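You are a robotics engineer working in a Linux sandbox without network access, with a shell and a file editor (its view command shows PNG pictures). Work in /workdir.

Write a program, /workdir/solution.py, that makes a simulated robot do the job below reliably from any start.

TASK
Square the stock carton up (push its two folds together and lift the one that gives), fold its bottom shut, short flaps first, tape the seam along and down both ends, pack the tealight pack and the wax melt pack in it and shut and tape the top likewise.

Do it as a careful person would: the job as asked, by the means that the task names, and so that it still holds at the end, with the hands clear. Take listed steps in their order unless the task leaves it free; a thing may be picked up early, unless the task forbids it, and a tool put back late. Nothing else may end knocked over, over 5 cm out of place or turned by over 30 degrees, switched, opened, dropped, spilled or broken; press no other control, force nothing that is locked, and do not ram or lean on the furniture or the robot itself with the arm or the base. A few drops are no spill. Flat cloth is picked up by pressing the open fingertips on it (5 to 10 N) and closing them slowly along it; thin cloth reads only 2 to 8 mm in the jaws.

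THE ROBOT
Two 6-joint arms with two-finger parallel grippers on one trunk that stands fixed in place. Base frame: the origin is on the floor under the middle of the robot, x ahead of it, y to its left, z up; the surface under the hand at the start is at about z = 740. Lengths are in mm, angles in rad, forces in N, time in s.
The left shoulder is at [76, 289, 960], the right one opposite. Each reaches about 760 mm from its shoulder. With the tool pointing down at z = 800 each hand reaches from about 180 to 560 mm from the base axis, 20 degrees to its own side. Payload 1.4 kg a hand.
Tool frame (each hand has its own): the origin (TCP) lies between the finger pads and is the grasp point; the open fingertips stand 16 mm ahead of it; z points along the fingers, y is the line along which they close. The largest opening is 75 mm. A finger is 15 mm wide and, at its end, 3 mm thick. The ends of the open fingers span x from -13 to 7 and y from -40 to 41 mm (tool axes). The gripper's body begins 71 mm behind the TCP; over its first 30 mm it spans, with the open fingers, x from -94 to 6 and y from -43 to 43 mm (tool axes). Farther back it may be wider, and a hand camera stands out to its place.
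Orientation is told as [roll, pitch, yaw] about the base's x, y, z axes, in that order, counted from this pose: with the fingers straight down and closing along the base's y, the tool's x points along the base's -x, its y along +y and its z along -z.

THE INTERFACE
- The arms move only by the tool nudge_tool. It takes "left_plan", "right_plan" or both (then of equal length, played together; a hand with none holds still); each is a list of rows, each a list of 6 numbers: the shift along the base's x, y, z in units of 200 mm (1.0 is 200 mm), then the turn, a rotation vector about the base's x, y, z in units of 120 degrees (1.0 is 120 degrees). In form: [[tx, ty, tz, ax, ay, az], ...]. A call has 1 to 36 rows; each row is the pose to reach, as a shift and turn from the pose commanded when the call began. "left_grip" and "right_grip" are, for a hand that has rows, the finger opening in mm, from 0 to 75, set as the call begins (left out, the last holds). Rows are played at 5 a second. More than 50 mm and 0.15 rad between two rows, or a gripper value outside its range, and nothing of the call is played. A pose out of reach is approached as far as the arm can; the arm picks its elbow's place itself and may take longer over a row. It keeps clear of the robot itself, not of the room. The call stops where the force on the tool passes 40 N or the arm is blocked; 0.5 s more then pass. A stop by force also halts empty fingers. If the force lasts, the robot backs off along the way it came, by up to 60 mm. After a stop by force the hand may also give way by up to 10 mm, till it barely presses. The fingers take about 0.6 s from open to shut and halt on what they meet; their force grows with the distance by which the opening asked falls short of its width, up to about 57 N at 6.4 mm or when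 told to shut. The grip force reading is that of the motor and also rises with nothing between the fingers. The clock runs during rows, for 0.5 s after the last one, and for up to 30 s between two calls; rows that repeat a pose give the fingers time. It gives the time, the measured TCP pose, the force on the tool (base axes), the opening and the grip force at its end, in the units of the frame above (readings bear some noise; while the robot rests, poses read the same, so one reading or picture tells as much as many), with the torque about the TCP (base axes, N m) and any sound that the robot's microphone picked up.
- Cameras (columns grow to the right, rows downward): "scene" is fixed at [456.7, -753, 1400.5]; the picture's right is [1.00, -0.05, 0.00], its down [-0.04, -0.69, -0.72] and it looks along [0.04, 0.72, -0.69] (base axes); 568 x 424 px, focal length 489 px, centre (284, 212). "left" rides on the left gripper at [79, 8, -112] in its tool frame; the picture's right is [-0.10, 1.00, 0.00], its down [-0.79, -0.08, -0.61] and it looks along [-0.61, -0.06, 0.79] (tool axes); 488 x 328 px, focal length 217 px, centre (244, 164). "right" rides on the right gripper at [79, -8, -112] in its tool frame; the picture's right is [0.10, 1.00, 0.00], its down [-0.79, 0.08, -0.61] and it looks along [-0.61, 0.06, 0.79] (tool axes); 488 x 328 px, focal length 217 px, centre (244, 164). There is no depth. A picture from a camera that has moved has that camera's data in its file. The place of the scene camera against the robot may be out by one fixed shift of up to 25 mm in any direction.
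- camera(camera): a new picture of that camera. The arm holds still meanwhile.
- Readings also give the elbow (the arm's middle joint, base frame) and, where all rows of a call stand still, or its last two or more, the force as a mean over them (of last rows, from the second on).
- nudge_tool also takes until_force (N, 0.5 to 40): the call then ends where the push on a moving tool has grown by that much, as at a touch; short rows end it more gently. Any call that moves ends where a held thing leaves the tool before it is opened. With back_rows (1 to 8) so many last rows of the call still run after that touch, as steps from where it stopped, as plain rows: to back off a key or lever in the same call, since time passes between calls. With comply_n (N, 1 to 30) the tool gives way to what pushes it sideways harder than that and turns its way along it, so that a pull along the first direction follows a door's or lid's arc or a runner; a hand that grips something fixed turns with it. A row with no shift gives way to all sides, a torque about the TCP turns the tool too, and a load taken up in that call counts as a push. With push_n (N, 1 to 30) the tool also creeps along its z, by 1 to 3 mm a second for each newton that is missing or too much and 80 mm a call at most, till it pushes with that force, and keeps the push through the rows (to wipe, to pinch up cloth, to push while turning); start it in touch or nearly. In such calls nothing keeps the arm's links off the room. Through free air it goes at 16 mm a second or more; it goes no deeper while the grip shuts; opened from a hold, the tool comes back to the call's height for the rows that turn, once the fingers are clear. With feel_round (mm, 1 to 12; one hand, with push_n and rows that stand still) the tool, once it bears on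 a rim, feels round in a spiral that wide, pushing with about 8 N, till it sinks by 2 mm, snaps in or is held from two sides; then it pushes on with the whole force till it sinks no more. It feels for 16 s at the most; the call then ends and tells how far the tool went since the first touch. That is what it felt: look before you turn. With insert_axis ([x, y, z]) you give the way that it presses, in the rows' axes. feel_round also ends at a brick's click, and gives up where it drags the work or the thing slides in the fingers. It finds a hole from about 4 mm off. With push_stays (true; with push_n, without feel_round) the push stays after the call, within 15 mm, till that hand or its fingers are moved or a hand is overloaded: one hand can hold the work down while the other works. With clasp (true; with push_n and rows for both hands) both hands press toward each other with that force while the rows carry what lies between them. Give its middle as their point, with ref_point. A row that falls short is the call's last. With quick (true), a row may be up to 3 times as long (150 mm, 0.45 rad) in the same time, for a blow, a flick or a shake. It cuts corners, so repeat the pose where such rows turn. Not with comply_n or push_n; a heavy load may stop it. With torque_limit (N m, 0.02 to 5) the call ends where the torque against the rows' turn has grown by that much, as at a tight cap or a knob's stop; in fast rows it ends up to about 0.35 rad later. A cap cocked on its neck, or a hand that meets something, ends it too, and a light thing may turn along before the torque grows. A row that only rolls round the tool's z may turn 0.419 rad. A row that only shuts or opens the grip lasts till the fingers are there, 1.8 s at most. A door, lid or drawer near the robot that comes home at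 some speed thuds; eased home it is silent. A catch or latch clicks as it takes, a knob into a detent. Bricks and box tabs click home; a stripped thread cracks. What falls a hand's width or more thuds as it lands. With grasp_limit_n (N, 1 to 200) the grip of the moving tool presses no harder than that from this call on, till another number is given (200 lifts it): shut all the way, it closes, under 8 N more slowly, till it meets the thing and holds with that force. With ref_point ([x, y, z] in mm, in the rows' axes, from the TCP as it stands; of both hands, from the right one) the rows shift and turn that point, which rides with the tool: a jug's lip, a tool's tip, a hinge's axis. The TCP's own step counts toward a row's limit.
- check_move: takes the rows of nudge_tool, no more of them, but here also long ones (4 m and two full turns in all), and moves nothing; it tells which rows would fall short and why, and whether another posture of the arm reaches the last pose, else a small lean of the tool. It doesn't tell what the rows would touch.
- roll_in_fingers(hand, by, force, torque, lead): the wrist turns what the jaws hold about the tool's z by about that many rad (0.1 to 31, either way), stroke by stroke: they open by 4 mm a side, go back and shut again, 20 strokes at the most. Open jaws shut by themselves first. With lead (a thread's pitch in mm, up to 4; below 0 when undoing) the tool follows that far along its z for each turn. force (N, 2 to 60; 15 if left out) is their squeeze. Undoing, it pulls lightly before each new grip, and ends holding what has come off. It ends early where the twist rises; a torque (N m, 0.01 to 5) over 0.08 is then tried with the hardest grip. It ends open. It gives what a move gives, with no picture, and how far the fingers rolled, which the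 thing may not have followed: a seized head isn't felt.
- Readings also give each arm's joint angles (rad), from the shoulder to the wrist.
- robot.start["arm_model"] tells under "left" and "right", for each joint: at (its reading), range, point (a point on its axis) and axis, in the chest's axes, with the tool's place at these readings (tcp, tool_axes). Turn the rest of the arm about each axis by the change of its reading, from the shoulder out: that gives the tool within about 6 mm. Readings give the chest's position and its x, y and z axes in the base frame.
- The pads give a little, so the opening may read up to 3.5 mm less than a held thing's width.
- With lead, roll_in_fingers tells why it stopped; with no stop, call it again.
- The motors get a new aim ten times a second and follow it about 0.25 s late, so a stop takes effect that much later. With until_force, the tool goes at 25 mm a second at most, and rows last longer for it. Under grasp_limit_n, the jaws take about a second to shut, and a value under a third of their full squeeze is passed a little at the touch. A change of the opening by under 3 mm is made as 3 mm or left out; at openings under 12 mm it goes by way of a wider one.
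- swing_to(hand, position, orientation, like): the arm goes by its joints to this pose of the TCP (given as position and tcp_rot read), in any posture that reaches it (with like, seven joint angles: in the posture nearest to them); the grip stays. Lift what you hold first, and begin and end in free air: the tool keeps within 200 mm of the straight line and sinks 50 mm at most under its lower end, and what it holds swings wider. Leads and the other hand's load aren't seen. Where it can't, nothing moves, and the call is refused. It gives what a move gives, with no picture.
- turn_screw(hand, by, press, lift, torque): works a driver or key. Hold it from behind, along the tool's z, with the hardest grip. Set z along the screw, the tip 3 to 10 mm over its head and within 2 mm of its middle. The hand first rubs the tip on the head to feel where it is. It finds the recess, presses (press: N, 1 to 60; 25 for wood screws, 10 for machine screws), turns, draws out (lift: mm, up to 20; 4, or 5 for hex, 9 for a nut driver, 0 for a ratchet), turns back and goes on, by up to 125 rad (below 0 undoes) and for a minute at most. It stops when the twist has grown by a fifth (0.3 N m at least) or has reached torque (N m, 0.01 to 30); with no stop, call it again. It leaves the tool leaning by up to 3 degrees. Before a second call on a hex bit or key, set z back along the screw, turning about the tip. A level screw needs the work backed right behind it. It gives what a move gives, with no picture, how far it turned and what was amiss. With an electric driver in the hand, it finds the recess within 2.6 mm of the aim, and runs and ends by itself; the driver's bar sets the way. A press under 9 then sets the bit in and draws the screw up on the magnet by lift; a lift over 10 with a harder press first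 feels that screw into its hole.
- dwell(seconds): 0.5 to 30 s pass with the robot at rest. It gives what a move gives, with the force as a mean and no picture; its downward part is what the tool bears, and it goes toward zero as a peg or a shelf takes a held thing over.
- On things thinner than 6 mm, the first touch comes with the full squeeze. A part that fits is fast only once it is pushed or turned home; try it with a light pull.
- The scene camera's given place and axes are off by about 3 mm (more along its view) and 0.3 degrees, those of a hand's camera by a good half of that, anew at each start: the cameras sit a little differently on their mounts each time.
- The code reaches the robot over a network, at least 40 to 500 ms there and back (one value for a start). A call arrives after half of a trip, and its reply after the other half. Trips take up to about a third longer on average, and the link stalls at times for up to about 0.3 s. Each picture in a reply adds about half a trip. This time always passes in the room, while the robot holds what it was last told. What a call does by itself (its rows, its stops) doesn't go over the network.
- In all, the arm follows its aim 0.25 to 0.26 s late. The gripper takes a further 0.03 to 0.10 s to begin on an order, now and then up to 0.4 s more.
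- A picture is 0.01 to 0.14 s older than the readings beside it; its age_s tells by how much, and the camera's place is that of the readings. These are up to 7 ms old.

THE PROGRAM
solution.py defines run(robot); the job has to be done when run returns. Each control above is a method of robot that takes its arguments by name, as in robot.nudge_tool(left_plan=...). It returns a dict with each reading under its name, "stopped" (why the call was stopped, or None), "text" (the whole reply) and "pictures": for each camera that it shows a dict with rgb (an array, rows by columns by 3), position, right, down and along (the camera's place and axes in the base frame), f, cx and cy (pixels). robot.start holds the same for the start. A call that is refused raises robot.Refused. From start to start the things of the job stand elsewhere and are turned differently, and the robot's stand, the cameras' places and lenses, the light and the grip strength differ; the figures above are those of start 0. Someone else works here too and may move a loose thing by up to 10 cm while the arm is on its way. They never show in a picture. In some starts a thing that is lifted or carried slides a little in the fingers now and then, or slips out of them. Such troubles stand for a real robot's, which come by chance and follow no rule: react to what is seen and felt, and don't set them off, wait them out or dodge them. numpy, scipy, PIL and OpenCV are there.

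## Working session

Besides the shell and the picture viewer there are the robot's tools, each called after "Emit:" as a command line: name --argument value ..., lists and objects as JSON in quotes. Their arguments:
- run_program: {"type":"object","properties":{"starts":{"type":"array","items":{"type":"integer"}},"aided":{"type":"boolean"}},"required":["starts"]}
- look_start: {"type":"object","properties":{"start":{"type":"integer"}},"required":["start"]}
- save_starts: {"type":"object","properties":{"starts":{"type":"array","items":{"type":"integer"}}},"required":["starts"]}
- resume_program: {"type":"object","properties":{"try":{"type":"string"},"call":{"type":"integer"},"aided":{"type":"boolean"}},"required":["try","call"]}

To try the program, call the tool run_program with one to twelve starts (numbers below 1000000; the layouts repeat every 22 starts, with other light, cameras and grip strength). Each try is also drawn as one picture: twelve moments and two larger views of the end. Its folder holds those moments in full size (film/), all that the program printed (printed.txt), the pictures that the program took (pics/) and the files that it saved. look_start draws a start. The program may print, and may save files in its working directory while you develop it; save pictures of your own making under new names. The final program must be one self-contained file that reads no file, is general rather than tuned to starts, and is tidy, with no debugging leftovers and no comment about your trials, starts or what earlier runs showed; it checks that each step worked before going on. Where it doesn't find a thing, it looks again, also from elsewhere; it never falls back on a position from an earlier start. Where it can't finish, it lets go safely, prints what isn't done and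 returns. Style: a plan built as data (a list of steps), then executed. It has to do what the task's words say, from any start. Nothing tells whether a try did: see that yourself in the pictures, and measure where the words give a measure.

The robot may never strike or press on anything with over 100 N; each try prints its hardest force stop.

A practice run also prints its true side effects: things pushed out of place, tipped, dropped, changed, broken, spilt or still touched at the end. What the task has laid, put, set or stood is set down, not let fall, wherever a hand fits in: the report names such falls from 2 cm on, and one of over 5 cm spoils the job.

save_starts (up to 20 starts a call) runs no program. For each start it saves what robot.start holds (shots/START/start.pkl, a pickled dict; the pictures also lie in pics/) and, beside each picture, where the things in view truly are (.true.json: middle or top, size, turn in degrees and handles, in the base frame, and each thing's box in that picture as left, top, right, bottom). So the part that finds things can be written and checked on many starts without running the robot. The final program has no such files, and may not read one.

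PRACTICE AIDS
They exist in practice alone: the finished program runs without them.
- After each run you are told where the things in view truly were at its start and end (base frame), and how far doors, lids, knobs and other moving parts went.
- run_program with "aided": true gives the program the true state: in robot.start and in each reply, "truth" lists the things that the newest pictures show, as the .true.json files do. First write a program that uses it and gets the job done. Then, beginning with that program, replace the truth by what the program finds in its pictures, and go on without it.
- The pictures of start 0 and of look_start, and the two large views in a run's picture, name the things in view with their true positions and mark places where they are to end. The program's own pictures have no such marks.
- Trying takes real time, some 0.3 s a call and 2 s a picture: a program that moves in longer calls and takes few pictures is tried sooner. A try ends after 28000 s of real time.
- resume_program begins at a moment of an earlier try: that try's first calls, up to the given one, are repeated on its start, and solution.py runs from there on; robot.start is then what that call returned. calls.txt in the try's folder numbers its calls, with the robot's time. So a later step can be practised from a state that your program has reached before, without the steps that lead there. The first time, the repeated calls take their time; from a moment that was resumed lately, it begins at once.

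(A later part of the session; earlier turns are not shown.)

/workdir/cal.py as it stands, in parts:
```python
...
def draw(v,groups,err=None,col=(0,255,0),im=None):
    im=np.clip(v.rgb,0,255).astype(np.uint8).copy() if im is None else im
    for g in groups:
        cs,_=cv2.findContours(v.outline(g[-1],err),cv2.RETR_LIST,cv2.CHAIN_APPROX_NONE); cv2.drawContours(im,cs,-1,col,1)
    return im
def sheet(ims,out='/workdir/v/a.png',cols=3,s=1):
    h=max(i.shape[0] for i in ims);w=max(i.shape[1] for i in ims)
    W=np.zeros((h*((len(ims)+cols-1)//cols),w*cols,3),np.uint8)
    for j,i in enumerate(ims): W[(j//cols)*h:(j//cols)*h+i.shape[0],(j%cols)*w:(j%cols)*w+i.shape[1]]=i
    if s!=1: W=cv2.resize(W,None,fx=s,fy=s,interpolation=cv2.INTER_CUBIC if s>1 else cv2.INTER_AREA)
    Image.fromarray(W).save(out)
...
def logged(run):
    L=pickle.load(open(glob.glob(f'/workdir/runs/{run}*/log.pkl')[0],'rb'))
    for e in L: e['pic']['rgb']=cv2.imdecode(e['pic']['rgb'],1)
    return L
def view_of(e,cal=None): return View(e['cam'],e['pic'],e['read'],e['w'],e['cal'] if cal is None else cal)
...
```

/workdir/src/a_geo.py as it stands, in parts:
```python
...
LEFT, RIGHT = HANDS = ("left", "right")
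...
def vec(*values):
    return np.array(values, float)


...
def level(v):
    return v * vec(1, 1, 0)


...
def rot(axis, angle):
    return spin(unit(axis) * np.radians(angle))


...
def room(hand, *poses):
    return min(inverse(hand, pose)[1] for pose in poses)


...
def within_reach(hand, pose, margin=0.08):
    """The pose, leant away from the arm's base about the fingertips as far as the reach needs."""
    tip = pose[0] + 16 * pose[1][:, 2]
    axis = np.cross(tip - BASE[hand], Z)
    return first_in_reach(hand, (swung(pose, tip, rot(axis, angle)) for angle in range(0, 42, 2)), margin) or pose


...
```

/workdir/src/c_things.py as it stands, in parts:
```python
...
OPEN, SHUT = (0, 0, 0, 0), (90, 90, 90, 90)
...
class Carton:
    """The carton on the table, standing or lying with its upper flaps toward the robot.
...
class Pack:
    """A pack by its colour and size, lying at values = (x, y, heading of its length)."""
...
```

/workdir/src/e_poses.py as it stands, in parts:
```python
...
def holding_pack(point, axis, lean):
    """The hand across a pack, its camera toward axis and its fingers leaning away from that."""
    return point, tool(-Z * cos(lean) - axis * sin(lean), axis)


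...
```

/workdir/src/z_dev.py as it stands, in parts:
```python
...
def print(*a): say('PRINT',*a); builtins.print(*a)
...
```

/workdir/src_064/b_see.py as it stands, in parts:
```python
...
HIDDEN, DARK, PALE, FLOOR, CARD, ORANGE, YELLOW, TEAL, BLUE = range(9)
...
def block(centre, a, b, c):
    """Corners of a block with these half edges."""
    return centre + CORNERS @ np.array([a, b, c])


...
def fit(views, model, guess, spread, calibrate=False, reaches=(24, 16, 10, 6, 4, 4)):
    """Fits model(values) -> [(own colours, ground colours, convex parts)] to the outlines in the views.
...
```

View /workdir/v/a.png

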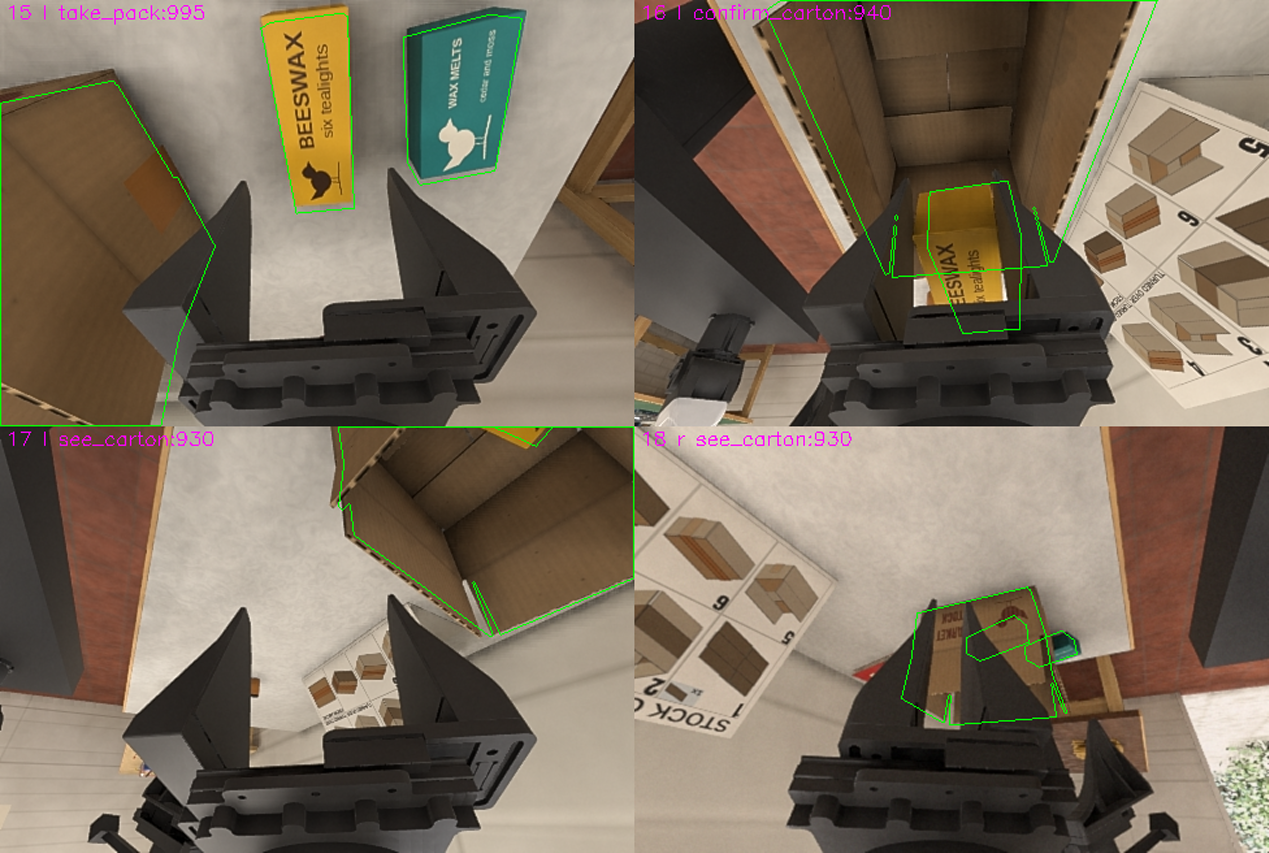

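```bash
cd /workdir && cat src/y_truth.py src/z_dev.py; cat cal.py | head -60
```

```text
def true_carton(things):
    T={t['name'].replace('stock carton ',''):t for t in things}
    al=[T[n]['now'] for n in('left wall','right wall') if n in T]+[180-T[n]['now'] for n in('back wall',) if n in T]
    a=al[0] if al else 88; up=[T.get(f'{k} top flap',{}).get('now') for k in('right','left','front','back')]; lo=[T.get(f'{k} bottom flap',{}).get('now') for k in('right','left','front','back')]
    parts=carton_parts(a-90,[x or 0 for x in up],[x or 0 for x in lo]); P=[];Q=[]
    for i,k in enumerate(('right','left','front','back')):
        for j,nm in enumerate(('stock carton' if k=='front' else k+' wall',k+' top flap',k+' bottom flap')):
            if nm in T: P.append(parts[3*i+j].mean(0));Q.append(T[nm]['centre'])
    if len(P)<3: return None
    P=np.array(P);Q=np.array(Q,float)
    if np.linalg.svd(P-P.mean(0))[1][1]<30: return None
    R=Rotation.align_vectors(Q-Q.mean(0),P-P.mean(0))[0].as_matrix(); c=Q.mean(0)-R@P.mean(0)
    return dict(c=c,R=R,a=a,up=up,lo=lo,parts=[p@R.T+c for p in parts],err=np.abs(P@R.T+c-Q).max(),yaw=wrap(heading(R[:,0])+90))


# ================= dev harness
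import pickle, sys, time, re, builtins, traceback, os
np.set_printoptions(precision=1,suppress=True,linewidth=200)
_out=open('out.txt','w'); _log=[]; _states={}; _calls=[0]; _truth={}; _job=[None]; _rows=[]
def say(*a): _out.write(' '.join(str(x) for x in a)+'\n'); _out.flush()
def print(*a): say('PRINT',*a); builtins.print(*a)
def I(v): return '('+','.join('%.0f'%x for x in v)+')'
def where():
    f=sys._getframe(2)
    while f and (f.f_code.co_name in('go','travel','grip','settle','watch','roll','shut','_go','look','_look','along_top','along_end','<listcomp>')): f=f.f_back
    return f'{f.f_code.co_name}:{f.f_lineno}'
class Counted:
    def __init__(s,r): s.r=r; s.start=r.start; s.Refused=r.Refused
    def __getattr__(s,k):
        def call(**a):
            _calls[0]+=1; r=getattr(s.r,k)(**a)
            if k=='camera': s.pic=r
            return r
        return call
def extra(s,w):
    T={t['name']:t for t in s.reply.get('truth') or []}; j=_job[0]
    if not T or not j.carton or not j.carton.standing: return ''
    C=true_carton(list(T.values())); o=''
    if w.startswith(('draw_tape','carry_back')):
        c=j.carton; A=np.column_stack([c.along,c.away,Z]); p,R=gun_in_hand(s.pose(RIGHT)); x=A.T@R[:,0]
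        o=f" read{I(A.T@(p+R@ROLLER-c.top))}{np.degrees(np.arctan2(-x[0],-x[2])):.0f}"; g=T.get('blue tape gun')
        if g and C:
            t=c.changed(place=C['c'],yaw=wrap(C['yaw'],180)); A=np.column_stack([t.along,t.away,Z]); d=A.T@(vec(*g['centre'])-g['handles'][0])
            lean=np.degrees(np.arctan2(-d[0],-d[2]))-10.8; R=gun_standing(0*X,X,lean)[1]; r=A.T@(vec(*g['centre'])-C['c']-54.5*Z)+R@ROLLER
            o+=f" true{I(r)}{lean:.0f} tilt{g['tilt']}"
    if C and w.startswith(('draw_tape','hold_down','crease','fold_top','fold_long','leave','push_short','put_in')):
        f=lambda v:'/'.join('-' if x is None else '%.0f'%x for x in v)
        o+=f" box{I(C['c'][:2])}{wrap(C['yaw'],180):.0f} a{C['a']:.0f} {f(C['up'] if C['R'][2,2]>0 else C['lo'])}"
    return o
_go0=Arms.go
def _go(s,paths,*a,**k):
    w=where()
    for h,p in paths.items():
        m=min(inverse(h,x)[1] for x in (p if isinstance(p,list) else [p]))
        if m<0: say('  !! reach',w,h,'%.2f'%m,[np.round(inverse(h,x)[0],2).tolist() for x in (p if isinstance(p,list) else [p]) if inverse(h,x)[1]==m][:1])
    s.where=w; s.stops=[]
    try: return _go0(s,paths,*a,**k)
    finally:
        o=f"{w} c{_calls[0]} t{s.reply['time_s']:.0f}"
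        for h in paths: o+=f" |{h[0].upper()}{I(s.pose(h)[0])} e{I(s.pose(h)[0]-s.aim[h][0])} F{I(s.reply[h+'_force'])} w{s.opening(h):.1f}/{s.squeeze(h):.0f}"
        try: o+=extra(s,w)
        except Exception as e: o+=' ?'+repr(e)[:40]
        if s.stops and not s.reply['stopped']: o+=' brushed '+','.join(s.stops)
        say('  .',o,' '.join(l[:170] for l in s.reply['text'].split('\n') if not re.match(r'(left_|right_|time_s|chest|left joints|right joints|stops so far)',l)))
Arms.go=_go
_play0=Arms.play
def _play(s,*a):
    r=_play0(s,*a)
    if r: s.stops.append(r[11:30])
    return r
Arms.play=_play
_look0=Arms.look
def _look(s,*hands):
    out=[]; w=where(); _truth.clear()
    for h in hands:
        out+=_look0(s,h); r=s.robot.pic
        for t in r.get('truth') or []: _truth[t['name']]=t
        p=dict(r['pictures'][h]); p['rgb']=cv2.imencode('.png',np.asarray(p['rgb'],np.uint8))[1]
        _log.append(dict(cam=h,where=w,call=_calls[0],pic=p,read=s.reading(h),w=s.opening(h),cal=s.calibration[h].copy(),truth=r.get('truth')))
    return out
if not os.environ.get('DRY'): Arms.look=_look
def truth_line():
    C=true_carton(list(_truth.values())) if _truth else None
    if C is None: return ''
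    f=lambda v:'/'.join('-' if x is None else '%.0f'%x for x in v)
    return f"TRUE {I(C['c'])} yaw {C['yaw']:.0f} up {I(100*C['R'][:,2])} a {C['a']:.0f} top {f(C['up'])} bot {f(C['lo'])}"
_fc0=find_carton
def find_carton(views,expected):
    c,q=_fc0(views,expected)
    say(f" carton #{len(_log)-1} {sys._getframe(1).f_code.co_name[:4]} q{q:.2f} {I(c.centre)} yaw {c.yaw:.0f} skew {c.skew:.0f} {I(c.flaps)}",truth_line()); return c,q
_pf0=Pack.find
def _pf(s,views):
    v,q=locate(views,s.model,s.values,vec(30,30,30),pitch=15); ok=_pf0(s,views); t=_truth.get(s.name)
    say(f" {s.name} #{len(_log)-1} q{q:.2f} {I(v)}",t and f"TRUE {I(t['centre'])} {t['yaw']} tilt {t['tilt']}"); return ok
if not os.environ.get('DRY'): Pack.find=_pf
_fg0=Job.find_gun
def _fg(s,views):
    v,q=locate(views,gun_model,[None]*3 if s.gun is None else s.gun,vec(30,30,15),360,15); t=_truth.get('blue tape gun')
    say(f" gun #{len(_log)-1} q{q:.2f} {I(v)}",t and f"TRUE {I(t['centre'])} {t['yaw']} tilt {t['tilt']}"); return _fg0(s,views)
if not os.environ.get('DRY'): Job.find_gun=_fg
_ss0=Job.see_slip
def _ss(s,lean):
    _ss0(s,lean); v=View(RIGHT,s.arms.robot.pic['pictures'][RIGHT],s.arms.reading(RIGHT),s.arms.opening(RIGHT),s.arms.calibration[RIGHT]); held=gun_in_hand(v.pose,lean); t=_truth.get('blue tape gun')
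    say(f" slip #{len(_log)-1} {I(s.slip)} q{fit([v],lambda x:gun_parts(slipped(held,x)),s.slip,vec(6,4,10))[1]:.2f}",t and f"TRUE centre {I(held[1].T@(t['centre']-held[0]))} handle {I(held[1].T@(t['handles'][0]-held[0]))} tilt {t['tilt']}")
if not os.environ.get('DRY'): Job.see_slip=_ss
_tc0=tape_cover
def tape_cover(views,carton):
    r=_tc0(views,carton); say(' tape',np.round(r,2).tolist(),[(n,{k:v for k,v in t.items() if k not in('name','box')}) for n,t in _truth.items() if 'tape' in n and 'gun' not in n]); return [1,1,1] if TRUST_TAPE else r
def dump(j):
    a=j.arms; c=j.carton
    return pickle.dumps(dict(arms={k:getattr(a,k) for k in('calibration','slack','sent','aim','adrift','asked')},reply={k:v for k,v in a.reply.items() if k not in('pictures','truth')},job={k:getattr(j,k) for k in('gun','gun_home','edge')},
        packs={n:dict(p.__dict__) for n,p in j.packs.items()},carton=c and (c.values,c.standing,c.lower),calls=_calls[0]))
def load(j,b):
    d=pickle.loads(b); j.arms.__dict__.update(d['arms']); j.__dict__.update(d['job']); j.carton=Carton(*d['carton']); j.arms.reply=d['reply']; _calls[0]=d['calls']
    for n,p in j.packs.items(): p.__dict__.update(d['packs'][n])
def save(): pickle.dump(_log,open('log.pkl','wb')); pickle.dump(_states,open('states.pkl','wb'))
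def wrapped(i,name,step):
    def f(job,*a):
        if RESUME and _job[0] is None: load(job,pickle.load(open(f'/workdir/runs/{RESUME[0]}/states.pkl','rb'))[RESUME[1]])
        _job[0]=job; _states.setdefault(i,dump(job)); save()
        say(f"== {i} {name} call {_calls[0]} t{job.arms.reply['time_s']:.0f} real {time.time()-_t0:.0f} cpu {time.process_time():.0f}")
        step(job,*a)
        if i==0:
            say(' cal',job.arms.calibration,'edge',job.edge); T={t['name']:t for e in _log for t in e['truth'] or []}
            if T:
                C=true_carton(list(T.values())); say(' err carton',I(job.carton.centre-C['c']),'%.1f'%wrap(job.carton.yaw-C['yaw']),*[(I(v[:2]-vec(*T[n]['centre'][:2])),round(float(wrap(v[2]-T[n]['yaw'],180)),1)) for n,v in [(p.name,p.values) for p in job.packs.values()]+[('blue tape gun',job.gun)] if n in T])
    return f
_run0=run; _t0=time.time()
def run(robot):
    steps=[(n,wrapped(i,n,s),*a) for i,(n,s,*a) in enumerate(PLAN)]
    PLAN[:]=steps[RESUME[1] if RESUME else 0:LAST+1]
    try: _run0(Counted(robot))
    except Exception: say(traceback.format_exc()); raise
    finally:
        if _job[0]: _states.setdefault(LAST+1,dump(_job[0]))
        save(); say('== end call',_calls[0],'real %.0f'%(time.time()-_t0))
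RESUME=None; LAST=99; TRUST_TAPE=True
import pickle,glob,json,sys
exec(''.join(open('/workdir/src/'+f).read() for f in('a_geo.py','b_see.py','c_things.py')))
exec(open('/workdir/src/y_truth.py').read())
from PIL import Image
np.set_printoptions(precision=1,suppress=True,linewidth=200)
def pose_of(st,h): return vec(*st[h+'_position']),Rotation.from_euler('xyz',st[h+'_tcp_rot']).as_matrix()@DOWN
def draw(v,groups,err=None,col=(0,255,0),im=None):
    im=np.clip(v.rgb,0,255).astype(np.uint8).copy() if im is None else im
    for g in groups:
        cs,_=cv2.findContours(v.outline(g[-1],err),cv2.RETR_LIST,cv2.CHAIN_APPROX_NONE); cv2.drawContours(im,cs,-1,col,1)
    return im
def sheet(ims,out='/workdir/v/a.png',cols=3,s=1):
    h=max(i.shape[0] for i in ims);w=max(i.shape[1] for i in ims)
    W=np.zeros((h*((len(ims)+cols-1)//cols),w*cols,3),np.uint8)
    for j,i in enumerate(ims): W[(j//cols)*h:(j//cols)*h+i.shape[0],(j%cols)*w:(j%cols)*w+i.shape[1]]=i
    if s!=1: W=cv2.resize(W,None,fx=s,fy=s,interpolation=cv2.INTER_CUBIC if s>1 else cv2.INTER_AREA)
    Image.fromarray(W).save(out)
PAL=np.array([(0,0,0),(60,60,60),(230,230,230),(120,30,30),(170,130,80),(255,120,0),(255,255,0),(0,170,170),(0,0,255)],np.uint8)
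def logged(run):
    L=pickle.load(open(glob.glob(f'/workdir/runs/{run}*/log.pkl')[0],'rb'))
    for e in L: e['pic']['rgb']=cv2.imdecode(e['pic']['rgb'],1)
    return L
def view_of(e,cal=None): return View(e['cam'],e['pic'],e['read'],e['w'],e['cal'] if cal is None else cal)
def true_groups(things):
    G=[]; T={t['name']:t for t in things}; C=true_carton(things)
    if C: G.append(((CARD,ORANGE),GROUND,C['parts']))
    for p in (Pack('tealight pack',YELLOW,(125,46,40)),Pack('wax melt pack',TEAL,(95,54,36))):
        if p.name in T: t=T[p.name]; p.floor=t['centre'][2]-p.size[2]/2; G+=p.model([*t['centre'][:2],t['yaw']])
    if 'blue tape gun' in T and T['blue tape gun']['centre'][2]<775: t=T['blue tape gun']; G+=gun_model([*t['centre'][:2],t['yaw']])
    return G
```

```bash
cd /workdir && cat > pk.py <<'E'
import sys
from cal import *
for run in sys.argv[1:]:
    try: L=logged(run)
    except Exception as e: continue
    for k,e in enumerate(L):
        if e['cam']=='left' and 35<e['w']<58 and e['where'].startswith('confirm'):
            v=view_of(e); p,R=v.pose
            for t in e['truth'] or []:
                if 'pack' in t['name'] and t['centre'][2]>850: print(run,k,t['name'],'centre',t['centre'],'in hand',np.round(R.T@(t['centre']-p)),'tilt',t['tilt'],'hand lean %.0f'%np.degrees(np.arccos(-R[2,2])),'tcp',np.round(p),'w',e['w'])
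E
python3 pk.py 064_start0 064_start9 065_start1 065_start2 065_start5 065_start6 065_start7 065_start8 066_start8; grep -h "put_in:" runs/06[45]_start*/out.txt | grep -v "R(" | cut -c1-150 | head -70
```

```text
064_start0 82 tealight pack centre [452.0, 107.0, 954.0] in hand [ 9. -1. 14.] tilt 12 hand lean 12 tcp [452. 101. 970.] w 45.4
064_start0 87 wax melt pack centre [450.0, 100.0, 952.0] in hand [ 0. -0. 15.] tilt 11 hand lean 11 tcp [451. 103. 967.] w 53.1
064_start9 69 tealight pack centre [443.0, 106.0, 953.0] in hand [ 4. -5. 15.] tilt 11 hand lean 11 tcp [447. 105. 969.] w 45.4
064_start9 74 wax melt pack centre [442.0, 99.0, 949.0] in hand [-3. -4. 14.] tilt 11 hand lean 11 tcp [446. 105. 963.] w 53.3
065_start1 73 tealight pack centre [443.0, 99.0, 952.0] in hand [ 4. -5. 17.] tilt 11 hand lean 11 tcp [447.  98. 970.] w 45.2
065_start1 78 wax melt pack centre [445.0, 91.0, 955.0] in hand [-6. -4. 14.] tilt 11 hand lean 11 tcp [449.  99. 968.] w 53.2
065_start2 78 tealight pack centre [440.0, 100.0, 956.0] in hand [ 4. -7. 14.] tilt 10 hand lean 11 tcp [447.  98. 970.] w 45.1
065_start2 83 wax melt pack centre [442.0, 89.0, 955.0] in hand [-6. -7. 14.] tilt 10 hand lean 11 tcp [449.  97. 968.] w 53.4
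065_start5 81 tealight pack centre [466.0, 110.0, 959.0] in hand [14.  9. 11.] tilt 12 hand lean 12 tcp [456.  99. 973.] w 45.2
065_start5 89 wax melt pack centre [466.0, 98.0, 956.0] in hand [ 3.  9. 10.] tilt 11 hand lean 12 tcp [456.  98. 967.] w 53.2
065_start6 73 tealight pack centre [459.0, 105.0, 954.0] in hand [ 8.  3. 15.] tilt 11 hand lean 12 tcp [456. 100. 971.] w 45.1
065_start6 78 wax melt pack centre [456.0, 97.0, 953.0] in hand [-1.  3. 13.] tilt 10 hand lean 11 tcp [453. 101. 966.] w 52.9
065_start7 80 tealight pack centre [452.0, 90.0, 949.0] in hand [14. -9. 18.] tilt 11 hand lean 12 tcp [459.  80. 970.] w 45.1
065_start7 85 wax melt pack centre [450.0, 82.0, 949.0] in hand [ 3. -9. 16.] tilt 11 hand lean 12 tcp [458.  81. 966.] w 53.1
066_start8 16 tealight pack centre [468.0, 23.0, 966.0] in hand [-75.  13.  17.] tilt 10 hand lean 10 tcp [450.  99. 969.] w 44.1
  . put_in:1370 c295 t582 |L(430,402,865) e(0,0,0) F(0,0,-0) w17.6/0 box(451,91)-5 a88 -12/-12/0/1 stopped in row 5 (left hand): the held thing left t
  . put_in:1370 c312 t616 |L(452,101,970) e(-0,1,-4) F(-9,4,-5) w45.4/11 box(451,91)-5 a88 -12/-12/0/1 
  . put_in:1372 c314 t620 |L(483,104,832) e(-3,0,-6) F(-1,-1,-3) w45.4/10 box(451,91)-5 a88 -12/-12/0/1 
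  . put_in:1374 c315 t622 |L(482,105,788) e(-1,2,3) F(-0,-1,3) w45.4/10 box(451,91)-5 a88 -12/-12/0/1 
  . put_in:1375 c316 t624 |L(481,106,785) e(-1,2,0) F(-0,-0,2) w56.3/0 box(451,91)-5 a88 -12/-12/0/1 
  . put_in:1379 c317 t627 |L(450,110,956) e(-1,0,-2) F(3,-3,-1) w56.3/0 box(451,91)-5 a88 -12/-12/0/1 
  . put_in:1370 c328 t650 |L(451,103,967) e(-1,2,-3) F(-8,5,-4) w53.1/11 box(451,91)-5 a88 -12/-12/0/1 
  . put_in:1372 c330 t654 |L(420,109,829) e(-2,-1,-3) F(-4,2,0) w53.1/11 box(451,91)-5 a88 -12/-12/0/1 
  . put_in:1374 c331 t656 |L(422,109,784) e(1,-1,3) F(0,-1,3) w53.1/11 box(451,91)-5 a88 -12/-12/-2/1 
  . put_in:1375 c332 t658 |L(423,109,784) e(1,-1,3) F(0,-0,2) w64.0/0 box(450,91)-5 a88 -12/-12/-2/1 
  . put_in:1379 c333 t661 |L(450,111,952) e(-1,0,-2) F(-7,3,-4) w64.1/0 box(448,91)-6 a88 -12/-12/-1/1 
  . put_in:1370 c260 t492 |L(447,105,969) e(-3,5,-5) F(-8,4,-5) w45.4/14 box(451,84)-2 a88 -12/-12/0/1 
  . put_in:1372 c262 t496 |L(479,108,830) e(-5,4,-8) F(4,-3,-3) w45.4/14 box(451,84)-2 a88 -12/-12/0/1 
  . put_in:1374 c263 t498 |L(478,111,786) e(-3,6,1) F(-1,-0,4) w45.4/14 box(451,84)-2 a88 -12/-12/0/1 
  . put_in:1375 c264 t500 |L(479,109,784) e(-1,5,-1) F(-1,-2,3) w56.3/0 box(451,84)-2 a88 -12/-12/0/1 
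  . put_in:1379 c265 t503 |L(448,113,953) e(-2,3,-5) F(10,-5,3) w56.3/0 box(451,84)-2 a88 -12/-12/0/1 
  . put_in:1370 c278 t528 |L(446,105,963) e(-5,5,-7) F(-10,6,-6) w53.3/12 box(451,84)-2 a88 -12/-12/0/1 
  . put_in:1372 c280 t531 |L(421,111,826) e(-2,3,-6) F(-4,1,1) w53.3/12 box(450,84)-3 a88 -12/-12/0/-0 
  . put_in:1374 c281 t533 |L(421,110,786) e(-1,2,5) F(-2,1,5) w53.3/11 box(449,84)-3 a88 -12/-12/0/-0 
  . put_in:1375 c282 t535 |L(422,109,785) e(0,2,4) F(1,-0,4) w64.1/0 box(445,84)-3 a88 -12/-12/0/-0 
  . put_in:1379 c283 t538 |L(448,113,952) e(-3,3,-2) F(0,-1,-1) w64.3/0 box(444,84)-3 a88 -12/-12/0/-0 
  . put_in:1372 c267 t491 |L(447,98,970) e(-1,0,-4) F(-9,6,-5) w45.2/15 box(443,82)-5 a88 -12/-12/1/1 
  . put_in:1374 c269 t495 |L(481,102,830) e(-2,0,-8) F(6,-5,-1) w45.2/14 box(443,82)-5 a88 -12/-12/1/1 
  . put_in:1376 c270 t497 |L(479,104,788) e(0,2,3) F(1,-1,3) w45.2/14 box(443,82)-5 a88 -12/-12/1/1 
  . put_in:1377 c271 t499 |L(479,104,788) e(-0,2,3) F(0,-0,-0) w56.3/0 box(443,82)-5 a88 -12/-12/1/1 
  . put_in:1381 c272 t502 |L(447,108,954) e(-2,-1,-4) F(4,-4,-1) w56.3/0 box(443,82)-5 a88 -12/-12/1/1 
  . put_in:1372 c283 t523 |L(449,99,968) e(0,-0,-2) F(-10,6,-6) w53.2/12 box(443,82)-5 a88 -12/-12/1/1 
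  . put_in:1374 c285 t526 |L(417,110,829) e(-3,1,-4) F(-4,3,-0) w53.2/12 box(443,82)-5 a88 -12/-12/1/1 
  . put_in:1376 c286 t528 |L(420,107,782) e(0,-1,1) F(-2,1,4) w53.2/12 box(443,82)-5 a88 -12/-12/-3/1 
  . put_in:1377 c287 t530 |L(420,107,782) e(0,-1,1) F(-2,0,2) w64.3/0 box(443,81)-5 a88 -12/-12/-4/1 
  . put_in:1381 c288 t533 |L(448,110,950) e(-1,0,-4) F(5,-4,0) w64.3/0 box(441,81)-6 a88 -12/-12/-1/1 
  . put_in:1372 c295 t536 |L(447,98,970) e(-1,1,-4) F(-6,4,-5) w45.1/14 box(443,86)-5 a88 -12/-12/1/1 
  . put_in:1374 c297 t539 |L(479,101,832) e(-3,-0,-7) F(9,-6,-1) w45.1/14 box(443,86)-5 a88 -12/-12/1/1 
  . put_in:1376 c298 t541 |L(476,103,787) e(-2,2,2) F(1,-1,3) w45.1/14 box(443,86)-5 a88 -12/-12/1/1 
  . put_in:1377 c299 t543 |L(477,103,784) e(-1,2,-1) F(-1,0,2) w56.3/0 box(443,86)-5 a88 -12/-12/1/1 
  . put_in:1381 c300 t546 |L(448,107,958) e(0,-1,0) F(2,-2,-1) w56.3/0 box(443,86)-5 a88 -12/-12/1/1 
  . put_in:1372 c311 t567 |L(449,97,968) e(1,-2,-2) F(-8,5,-5) w53.4/10 box(443,86)-5 a88 -12/-12/1/1 
  . put_in:1374 c313 t571 |L(419,108,828) e(-1,-0,-4) F(-0,-2,-1) w53.4/10 box(443,86)-5 a88 -12/-12/1/1 
  . put_in:1376 c314 t572 |L(418,106,783) e(-1,-1,2) F(1,-1,4) w53.4/10 box(443,86)-5 a88 -12/-12/0/1 
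  . put_in:1377 c315 t574 |L(418,106,783) e(-0,-1,2) F(-1,-0,2) w64.0/0 box(441,86)-5 a88 -12/-12/-2/1 
  . put_in:1381 c316 t577 |L(446,108,951) e(-2,-1,-3) F(-0,-1,-2) w64.3/0 box(440,86)-5 a88 -12/-12/-2/1 
  . put_in:1372 c298 t613 |L(456,99,973) e(-2,2,-2) F(-3,2,-3) w45.2/11 box(468,89)-3 a88 -12/-12/1/2 
  . put_in:1374 c300 t618 |L(488,103,831) e(-4,1,-7) F(10,-6,-2) w45.2/12 box(468,89)-3 a88 -12/-12/1/2 
  . put_in:1376 c301 t620 |L(487,104,785) e(-2,2,0) F(-0,-1,3) w45.2/11 box(468,89)-3 a88 -12/-12/1/2 
  . put_in:1377 c302 t622 |L(487,104,784) e(-2,2,-1) F(-1,0,1) w56.2/0 box(468,89)-3 a88 -12/-12/1/2 
  . put_in:1381 c303 t625 |L(456,107,956) e(-2,-1,-2) F(1,-3,-0) w56.2/0 box(468,89)-3 a88 -12/-12/1/2 
  . put_in:1372 c329 t678 |L(456,98,967) e(-2,-0,-4) F(-12,6,-6) w53.2/11 box(468,89)-3 a88 -12/-12/1/2 
  . put_in:1374 c331 t682 |L(426,108,827) e(-4,1,-6) F(-2,1,-2) w53.2/11 box(468,89)-3 a88 -12/-12/1/2 
  . put_in:1376 c332 t684 |L(429,106,780) e(0,-0,-1) F(0,-0,1) w53.2/11 box(469,89)-3 a88 -12/-12/-2/2 
  . put_in:1377 c333 t686 |L(430,106,780) e(1,-1,-1) F(2,-1,2) w64.2/0 box(468,88)-4 a88 -12/-12/-3/2 
  . put_in:1381 c334 t689 |L(458,107,955) e(0,-1,1) F(4,-2,1) w64.2/0 box(467,88)-4 a88 -12/-12/-1/2 
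  . put_in:1372 c266 t582 |L(456,100,971) e(-1,1,-4) F(-7,3,-3) w45.1/15 box(458,88)-4 a88 -12/-12/-0/1 
  . put_in:1374 c268 t587 |L(488,104,832) e(-2,1,-7) F(6,-4,-1) w45.1/15 box(458,88)-4 a88 -12/-12/-0/1 
  . put_in:1376 c269 t589 |L(485,106,788) e(-1,2,3) F(-0,1,2) w45.1/15 box(458,88)-4 a88 -12/-12/-0/1 
  . put_in:1377 c270 t591 |L(487,105,783) e(0,1,-2) F(0,0,1) w56.2/0 box(458,88)-4 a88 -12/-12/-0/1 
  . put_in:1381 c271 t594 |L(456,111,955) e(0,1,-3) F(2,-1,-1) w56.2/0 box(458,88)-4 a88 -12/-12/-0/1 
  . put_in:1372 c282 t619 |L(453,101,966) e(-3,0,-4) F(-11,6,-6) w52.9/15 box(458,88)-4 a88 -12/-12/-0/1 
  . put_in:1374 c284 t624 |L(426,111,829) e(-1,1,-4) F(-4,1,-0) w52.9/15 box(458,88)-4 a88 -12/-12/-0/1 
  . put_in:1376 c285 t626 |L(428,108,781) e(1,-1,-0) F(-1,0,4) w52.9/15 box(459,87)-4 a88 -12/-12/-2/1 
  . put_in:1377 c286 t628 |L(428,108,781) e(1,-1,-0) F(0,-1,2) w64.0/0 box(459,87)-4 a88 -12/-12/-3/1 
  . put_in:1381 c287 t631 |L(455,112,951) e(-1,1,-3) F(-7,2,-5) w64.0/0 box(457,87)-4 a88 -12/-12/-1/1 
  . put_in:1372 c289 t533 |L(459,80,970) e(-0,-0,-5) F(-3,3,-3) w45.1/14 box(457,72)-4 a88 -12/-12/1/1 
  . put_in:1374 c291 t536 |L(490,82,832) e(-4,-1,-6) F(3,-2,-2) w45.1/13 box(457,72)-4 a88 -12/-12/1/1 
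  . put_in:1376 c292 t538 |L(488,84,787) e(-2,2,2) F(2,-1,2) w45.1/13 box(457,71)-4 a88 -12/-12/1/1 
  . put_in:1377 c293 t540 |L(489,84,783) e(-1,1,-2) F(1,-1,1) w56.2/0 box(457,71)-4 a88 -12/-12/1/1 
  . put_in:1381 c294 t543 |L(460,89,957) e(1,-1,-1) F(-2,-0,-1) w56.2/0 box(457,71)-4 a88 -12/-12/1/1 
  . put_in:1372 c305 t565 |L(458,81,966) e(-1,1,-5) F(-9,5,-4) w53.1/11 box(457,71)-4 a88 -12/-12/1/1 
  . put_in:1374 c307 t568 |L(432,88,829) e(2,-2,-4) F(-7,4,-1) w53.1/11 box(452,72)-5 a88 -12/-12/1/0 
  . put_in:1376 c308 t570 |L(429,90,783) e(-1,0,2) F(0,-2,4) w53.1/12 box(448,73)-5 a88 -12/-12/1/-1 
  . put_in:1377 c309 t572 |L(430,90,783) e(-0,1,2) F(-3,0,3) w64.0/0 box(443,74)-5 a88 -12/-12/-2/-1 
```

```bash
cd /workdir && cat ed.py; cat dm.py; cat > /tmp/t1.py <<'E'
exec(open('/workdir/dm.py').read())
for c in [(450,85),(465,70),(440,100)]:
  carton=Carton([*c,-4,0,-12,-12,0,0],True,SHUT); floor=747
  for H in (185,200,210):
    for extra in (0,6,14):
        out=[]
        for along in (130,60,10):
            p=level(carton.centre)+along*carton.along+(floor+35+H)*Z
            pose=within_reach(LEFT,holding_pack(p,carton.along,extra-3))
            P,R=pose
            pts=block(P+R@vec(10,0,15),*(R*vec(125,46,40)/2).T)
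            out.append('%.0f/%.0f/%.2f'%(np.degrees(np.arccos(-R[2,2])),pts[:,2].min(),room(LEFT,pose)))
        print(c,H,extra,out)
E
python3 /tmp/t1.py
```

```text
import glob
def path(f): return glob.glob('/workdir/src/'+f+'*')[0]
def sub(f,a,b):
    f=path(f); s=open(f).read(); assert s.count(a)==1,(f,a,s.count(a)); open(f,'w').write(s.replace(a,b))
def span(f,a,b,new):
    f=path(f); s=open(f).read(); assert s.count(a)==1,(f,a,s.count(a)); i=s.index(a); j=s.index(b,i); open(f,'w').write(s[:i]+new+s[j:])
import sys; sys.argv=sys.argv[:1]+[]
exec(open('/workdir/dry2.py').read())
def near(A,B): return min((round(float(np.linalg.norm(q[:,None]-p[None],axis=2).min()-r-s)),a,b) for a,(q,r) in A.items() for b,(p,s) in B.items())
def cart(x,y,yaw,lower=OPEN,flaps=SHUT): return Carton([x,y,yaw,0,*flaps],True,lower)
def gunat(c,al,h,lean): return gun_standing(c.top+al*c.along+h*Z,c.along,lean)
(450, 85) 185 0 ['3/929/0.09', '4/929/0.12', '6/929/0.10']
(450, 85) 185 6 ['3/928/0.11', '4/927/0.12', '6/925/0.11']
(450, 85) 185 14 ['11/919/0.13', '11/919/0.12', '12/917/0.15']
(450, 85) 200 0 ['5/943/0.14', '6/944/0.12', '7/944/0.10']
(450, 85) 200 6 ['4/942/0.10', '6/940/0.11', '8/938/0.11']
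(450, 85) 200 14 ['11/933/0.13', '12/932/0.12', '13/931/0.15']
(450, 85) 210 0 ['5/953/0.09', '8/954/0.14', '9/952/0.12']
(450, 85) 210 6 ['5/951/0.12', '7/949/0.13', '10/947/0.13']
(450, 85) 210 14 ['11/943/0.08', '13/941/0.13', '13/941/0.10']
(465, 70) 185 0 ['3/929/0.08', '6/929/0.12', '9/927/0.16']
(465, 70) 185 6 ['4/927/0.12', '6/925/0.11', '8/923/0.10']
(465, 70) 185 14 ['11/919/0.08', '12/917/0.12', '13/915/0.14']
(465, 70) 200 0 ['5/943/0.08', '8/944/0.12', '9/942/0.08']
(465, 70) 200 6 ['5/941/0.11', '8/939/0.11', '10/936/0.10']
(465, 70) 200 14 ['12/933/0.08', '13/931/0.12', '15/929/0.14']
(465, 70) 210 0 ['6/953/0.10', '9/953/0.14', '11/951/0.11']
(465, 70) 210 6 ['7/950/0.13', '9/947/0.13', '12/945/0.13']
(465, 70) 210 14 ['12/941/0.10', '14/939/0.14', '15/939/0.09']
(440, 100) 185 0 ['3/929/0.12', '3/929/0.11', '4/929/0.10']
(440, 100) 185 6 ['3/928/0.14', '3/928/0.10', '4/927/0.10']
(440, 100) 185 14 ['11/919/0.16', '11/919/0.16', '11/919/0.13']
(440, 100) 200 0 ['3/944/0.12', '4/944/0.11', '6/944/0.09']
(440, 100) 200 6 ['4/942/0.13', '4/942/0.09', '6/940/0.10']
(440, 100) 200 14 ['11/934/0.09', '11/934/0.09', '12/932/0.13']
(440, 100) 210 0 ['5/953/0.13', '6/954/0.12', '7/954/0.11']
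(440, 100) 210 6 ['4/952/0.09', '6/950/0.11', '8/948/0.12']
(440, 100) 210 14 ['11/943/0.11', '12/942/0.11', '13/941/0.14']
```

```bash
cd /workdir && grep -H -B3 "left the t" runs/06*_start*/out.txt | grep -v "^--" | grep -E "left the t" | cut -c1-200; cat sm.sh
```

```text
runs/064_start0/out.txt:  . push_short_flaps:1264 c127 t244 |L(421,30,893) e(0,0,0) F(-1,-0,1) w75.0/0 box(430,-73)2 a87 160/124/-2/-0 stopped in row 20 (right hand): the held thing left the tool; the
runs/064_start0/out.txt:PRINT Could not fold the bottom's short flaps: stopped in row 20 (right hand): the held thing left the tool; the commanded pose is now the measured one
runs/064_start0/out.txt:  . put_in:1370 c295 t582 |L(430,402,865) e(0,0,0) F(0,0,-0) w17.6/0 box(451,91)-5 a88 -12/-12/0/1 stopped in row 5 (left hand): the held thing left the tool; the commanded pos
runs/064_start0/out.txt:PRINT Could not pack the tealight pack: stopped in row 5 (left hand): the held thing left the tool; the commanded pose is now the measured one
runs/065_start2/out.txt:  . fold_bottom_short_flaps:1298 c129 t224 |L(430,77,904) e(0,0,0) F(1,0,-1) w74.6/0 stopped in row 1 (right hand): the held thing left the tool; the commanded pose is now the 
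runs/065_start2/out.txt:PRINT Could not fold the bottom's short flaps: stopped in row 1 (right hand): the held thing left the tool; the commanded pose is now the measured one
runs/065_start5/out.txt:  . take_pack:986 c313 t645 |L(407,332,821) e(0,0,0) F(-0,0,-0) w24.2/0 stopped in row 4 (left hand): the held thing left the tool; the commanded pose is now the measured one
runs/065_start5/out.txt:PRINT Could not pack the wax melt pack: stopped in row 4 (left hand): the held thing left the tool; the commanded pose is now the measured one
runs/065_start8/out.txt:  . put_in:1372 c255 t489 |L(468,325,960) e(0,0,0) F(2,0,1) w24.7/0 box(463,95)-4 a88 -12/-12/1/1 stopped in row 14 (left hand): the held thing left the tool; the commanded pos
runs/065_start8/out.txt:PRINT Could not pack the tealight pack: stopped in row 14 (left hand): the held thing left the tool; the commanded pose is now the measured one
runs/066_start8/out.txt:  . put_in:1404 c257 t490 |L(469,323,962) e(0,0,0) F(-4,-0,-1) w0.0/31 box(463,95)-4 a88 -12/-12/1/1 stopped in row 14 (left hand): the held thing left the tool; the commanded 
runs/066_start8/out.txt:PRINT Could not pack the tealight pack: stopped in row 14 (left hand): the held thing left the tool; the commanded pose is now the measured one
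#!/bin/bash
# sm.sh RUN : one summary per start
for d in /workdir/runs/$1*; do echo "$(basename $d) $(grep -E '^== end' $d/out.txt) tape $(grep -E '^ tape' $d/out.txt | sed -E 's/ tape //; s/ \[\]//; s/, /,/g' | tr '\n' ' ') slip $(grep -E '^ slip' $d/out.txt | sed -E 's/ slip #[0-9]+ //; s/ TRUE.*//; s/ q0//' | tr '\n' ' ')"; grep -E '!!|Error' $d/out.txt | cut -c1-100 | sort -u | head -4; done
```

```bash
cd /workdir && cat > /tmp/t2.py <<'E'
import sys
from cal import *
def held(pack,pose,v):
    p,R=pose
    return [((pack.colour,),(PALE,FLOOR,CARD),[block(p+R@vec(v[0],0,v[1]),*(R@rot(Y,v[2])*pack.size/2).T)])]
P={'tealight pack':Pack('tealight pack',YELLOW,(125,46,40)),'wax melt pack':Pack('wax melt pack',TEAL,(95,54,36))}
ims=[]
for run in '064_start0 064_start9 065_start1 065_start2 065_start5 065_start6 065_start7 066_start8'.split():
    L=logged(run)
    for k,e in enumerate(L):
        if e['cam']=='left' and 35<e['w']<58 and e['where'].startswith('confirm'):
            v=view_of(e); p,R=v.pose
            for t in e['truth'] or []:
                if 'pack' in t['name'] and t['centre'][2]>850:
                    pk=P[t['name']]; seat=vec((pk.size[0]-95)/3,pk.size[2]/2-5,0)
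                    x,q=fit([v],lambda x:held(pk,v.pose,x),seat,vec(12,4,6))
                    print(run,k,t['name'],np.round(R.T@(t['centre']-p)),x,'%.2f'%q)
                    ims.append(draw(v,held(pk,v.pose,x)))
sheet(ims[:2]+ims[-4:],cols=3,s=0.9)
E
python3 /tmp/t2.py 2>&1 || PYTHONPATH=. python3 /tmp/t2.py
```

```text
064_start0 82 tealight pack [ 9. -1. 14.] [ 7.8 14.4  0.2] 0.95
064_start0 87 wax melt pack [ 0. -0. 15.] [-1.9 14.  -0.8] 0.91
064_start9 69 tealight pack [ 4. -5. 15.] [ 9.  14.1 -0.2] 0.96
064_start9 74 wax melt pack [-3. -4. 14.] [ 0.4 13.   0.3] 0.93
065_start1 73 tealight pack [ 4. -5. 17.] [ 8.6 13.2  0.9] 0.95
065_start1 78 wax melt pack [-6. -4. 14.] [-1.9 10.6  0.5] 1.00
065_start2 78 tealight pack [ 4. -7. 14.] [ 8.5 12.9 -0.1] 1.00
065_start2 83 wax melt pack [-6. -7. 14.] [-2.1 12.8  0.5] 0.94
065_start5 81 tealight pack [14.  9. 11.] [ 9.7 13.7  0.7] 0.93
065_start5 89 wax melt pack [ 3.  9. 10.] [-1.7 12.4  0.1] 0.94
065_start6 73 tealight pack [ 8.  3. 15.] [ 5.9 15.2 -0.1] 0.97
065_start6 78 wax melt pack [-1.  3. 13.] [-3.7 13.2 -0.1] 0.92
065_start7 80 tealight pack [14. -9. 18.] [ 8.8 12.8  0.9] 0.96
065_start7 85 wax melt pack [ 3. -9. 16.] [-2.8 10.   0.9] 0.91
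066_start8 16 tealight pack [-75.  13.  17.] [ 9.5 17.6  2.4] 0.15
```

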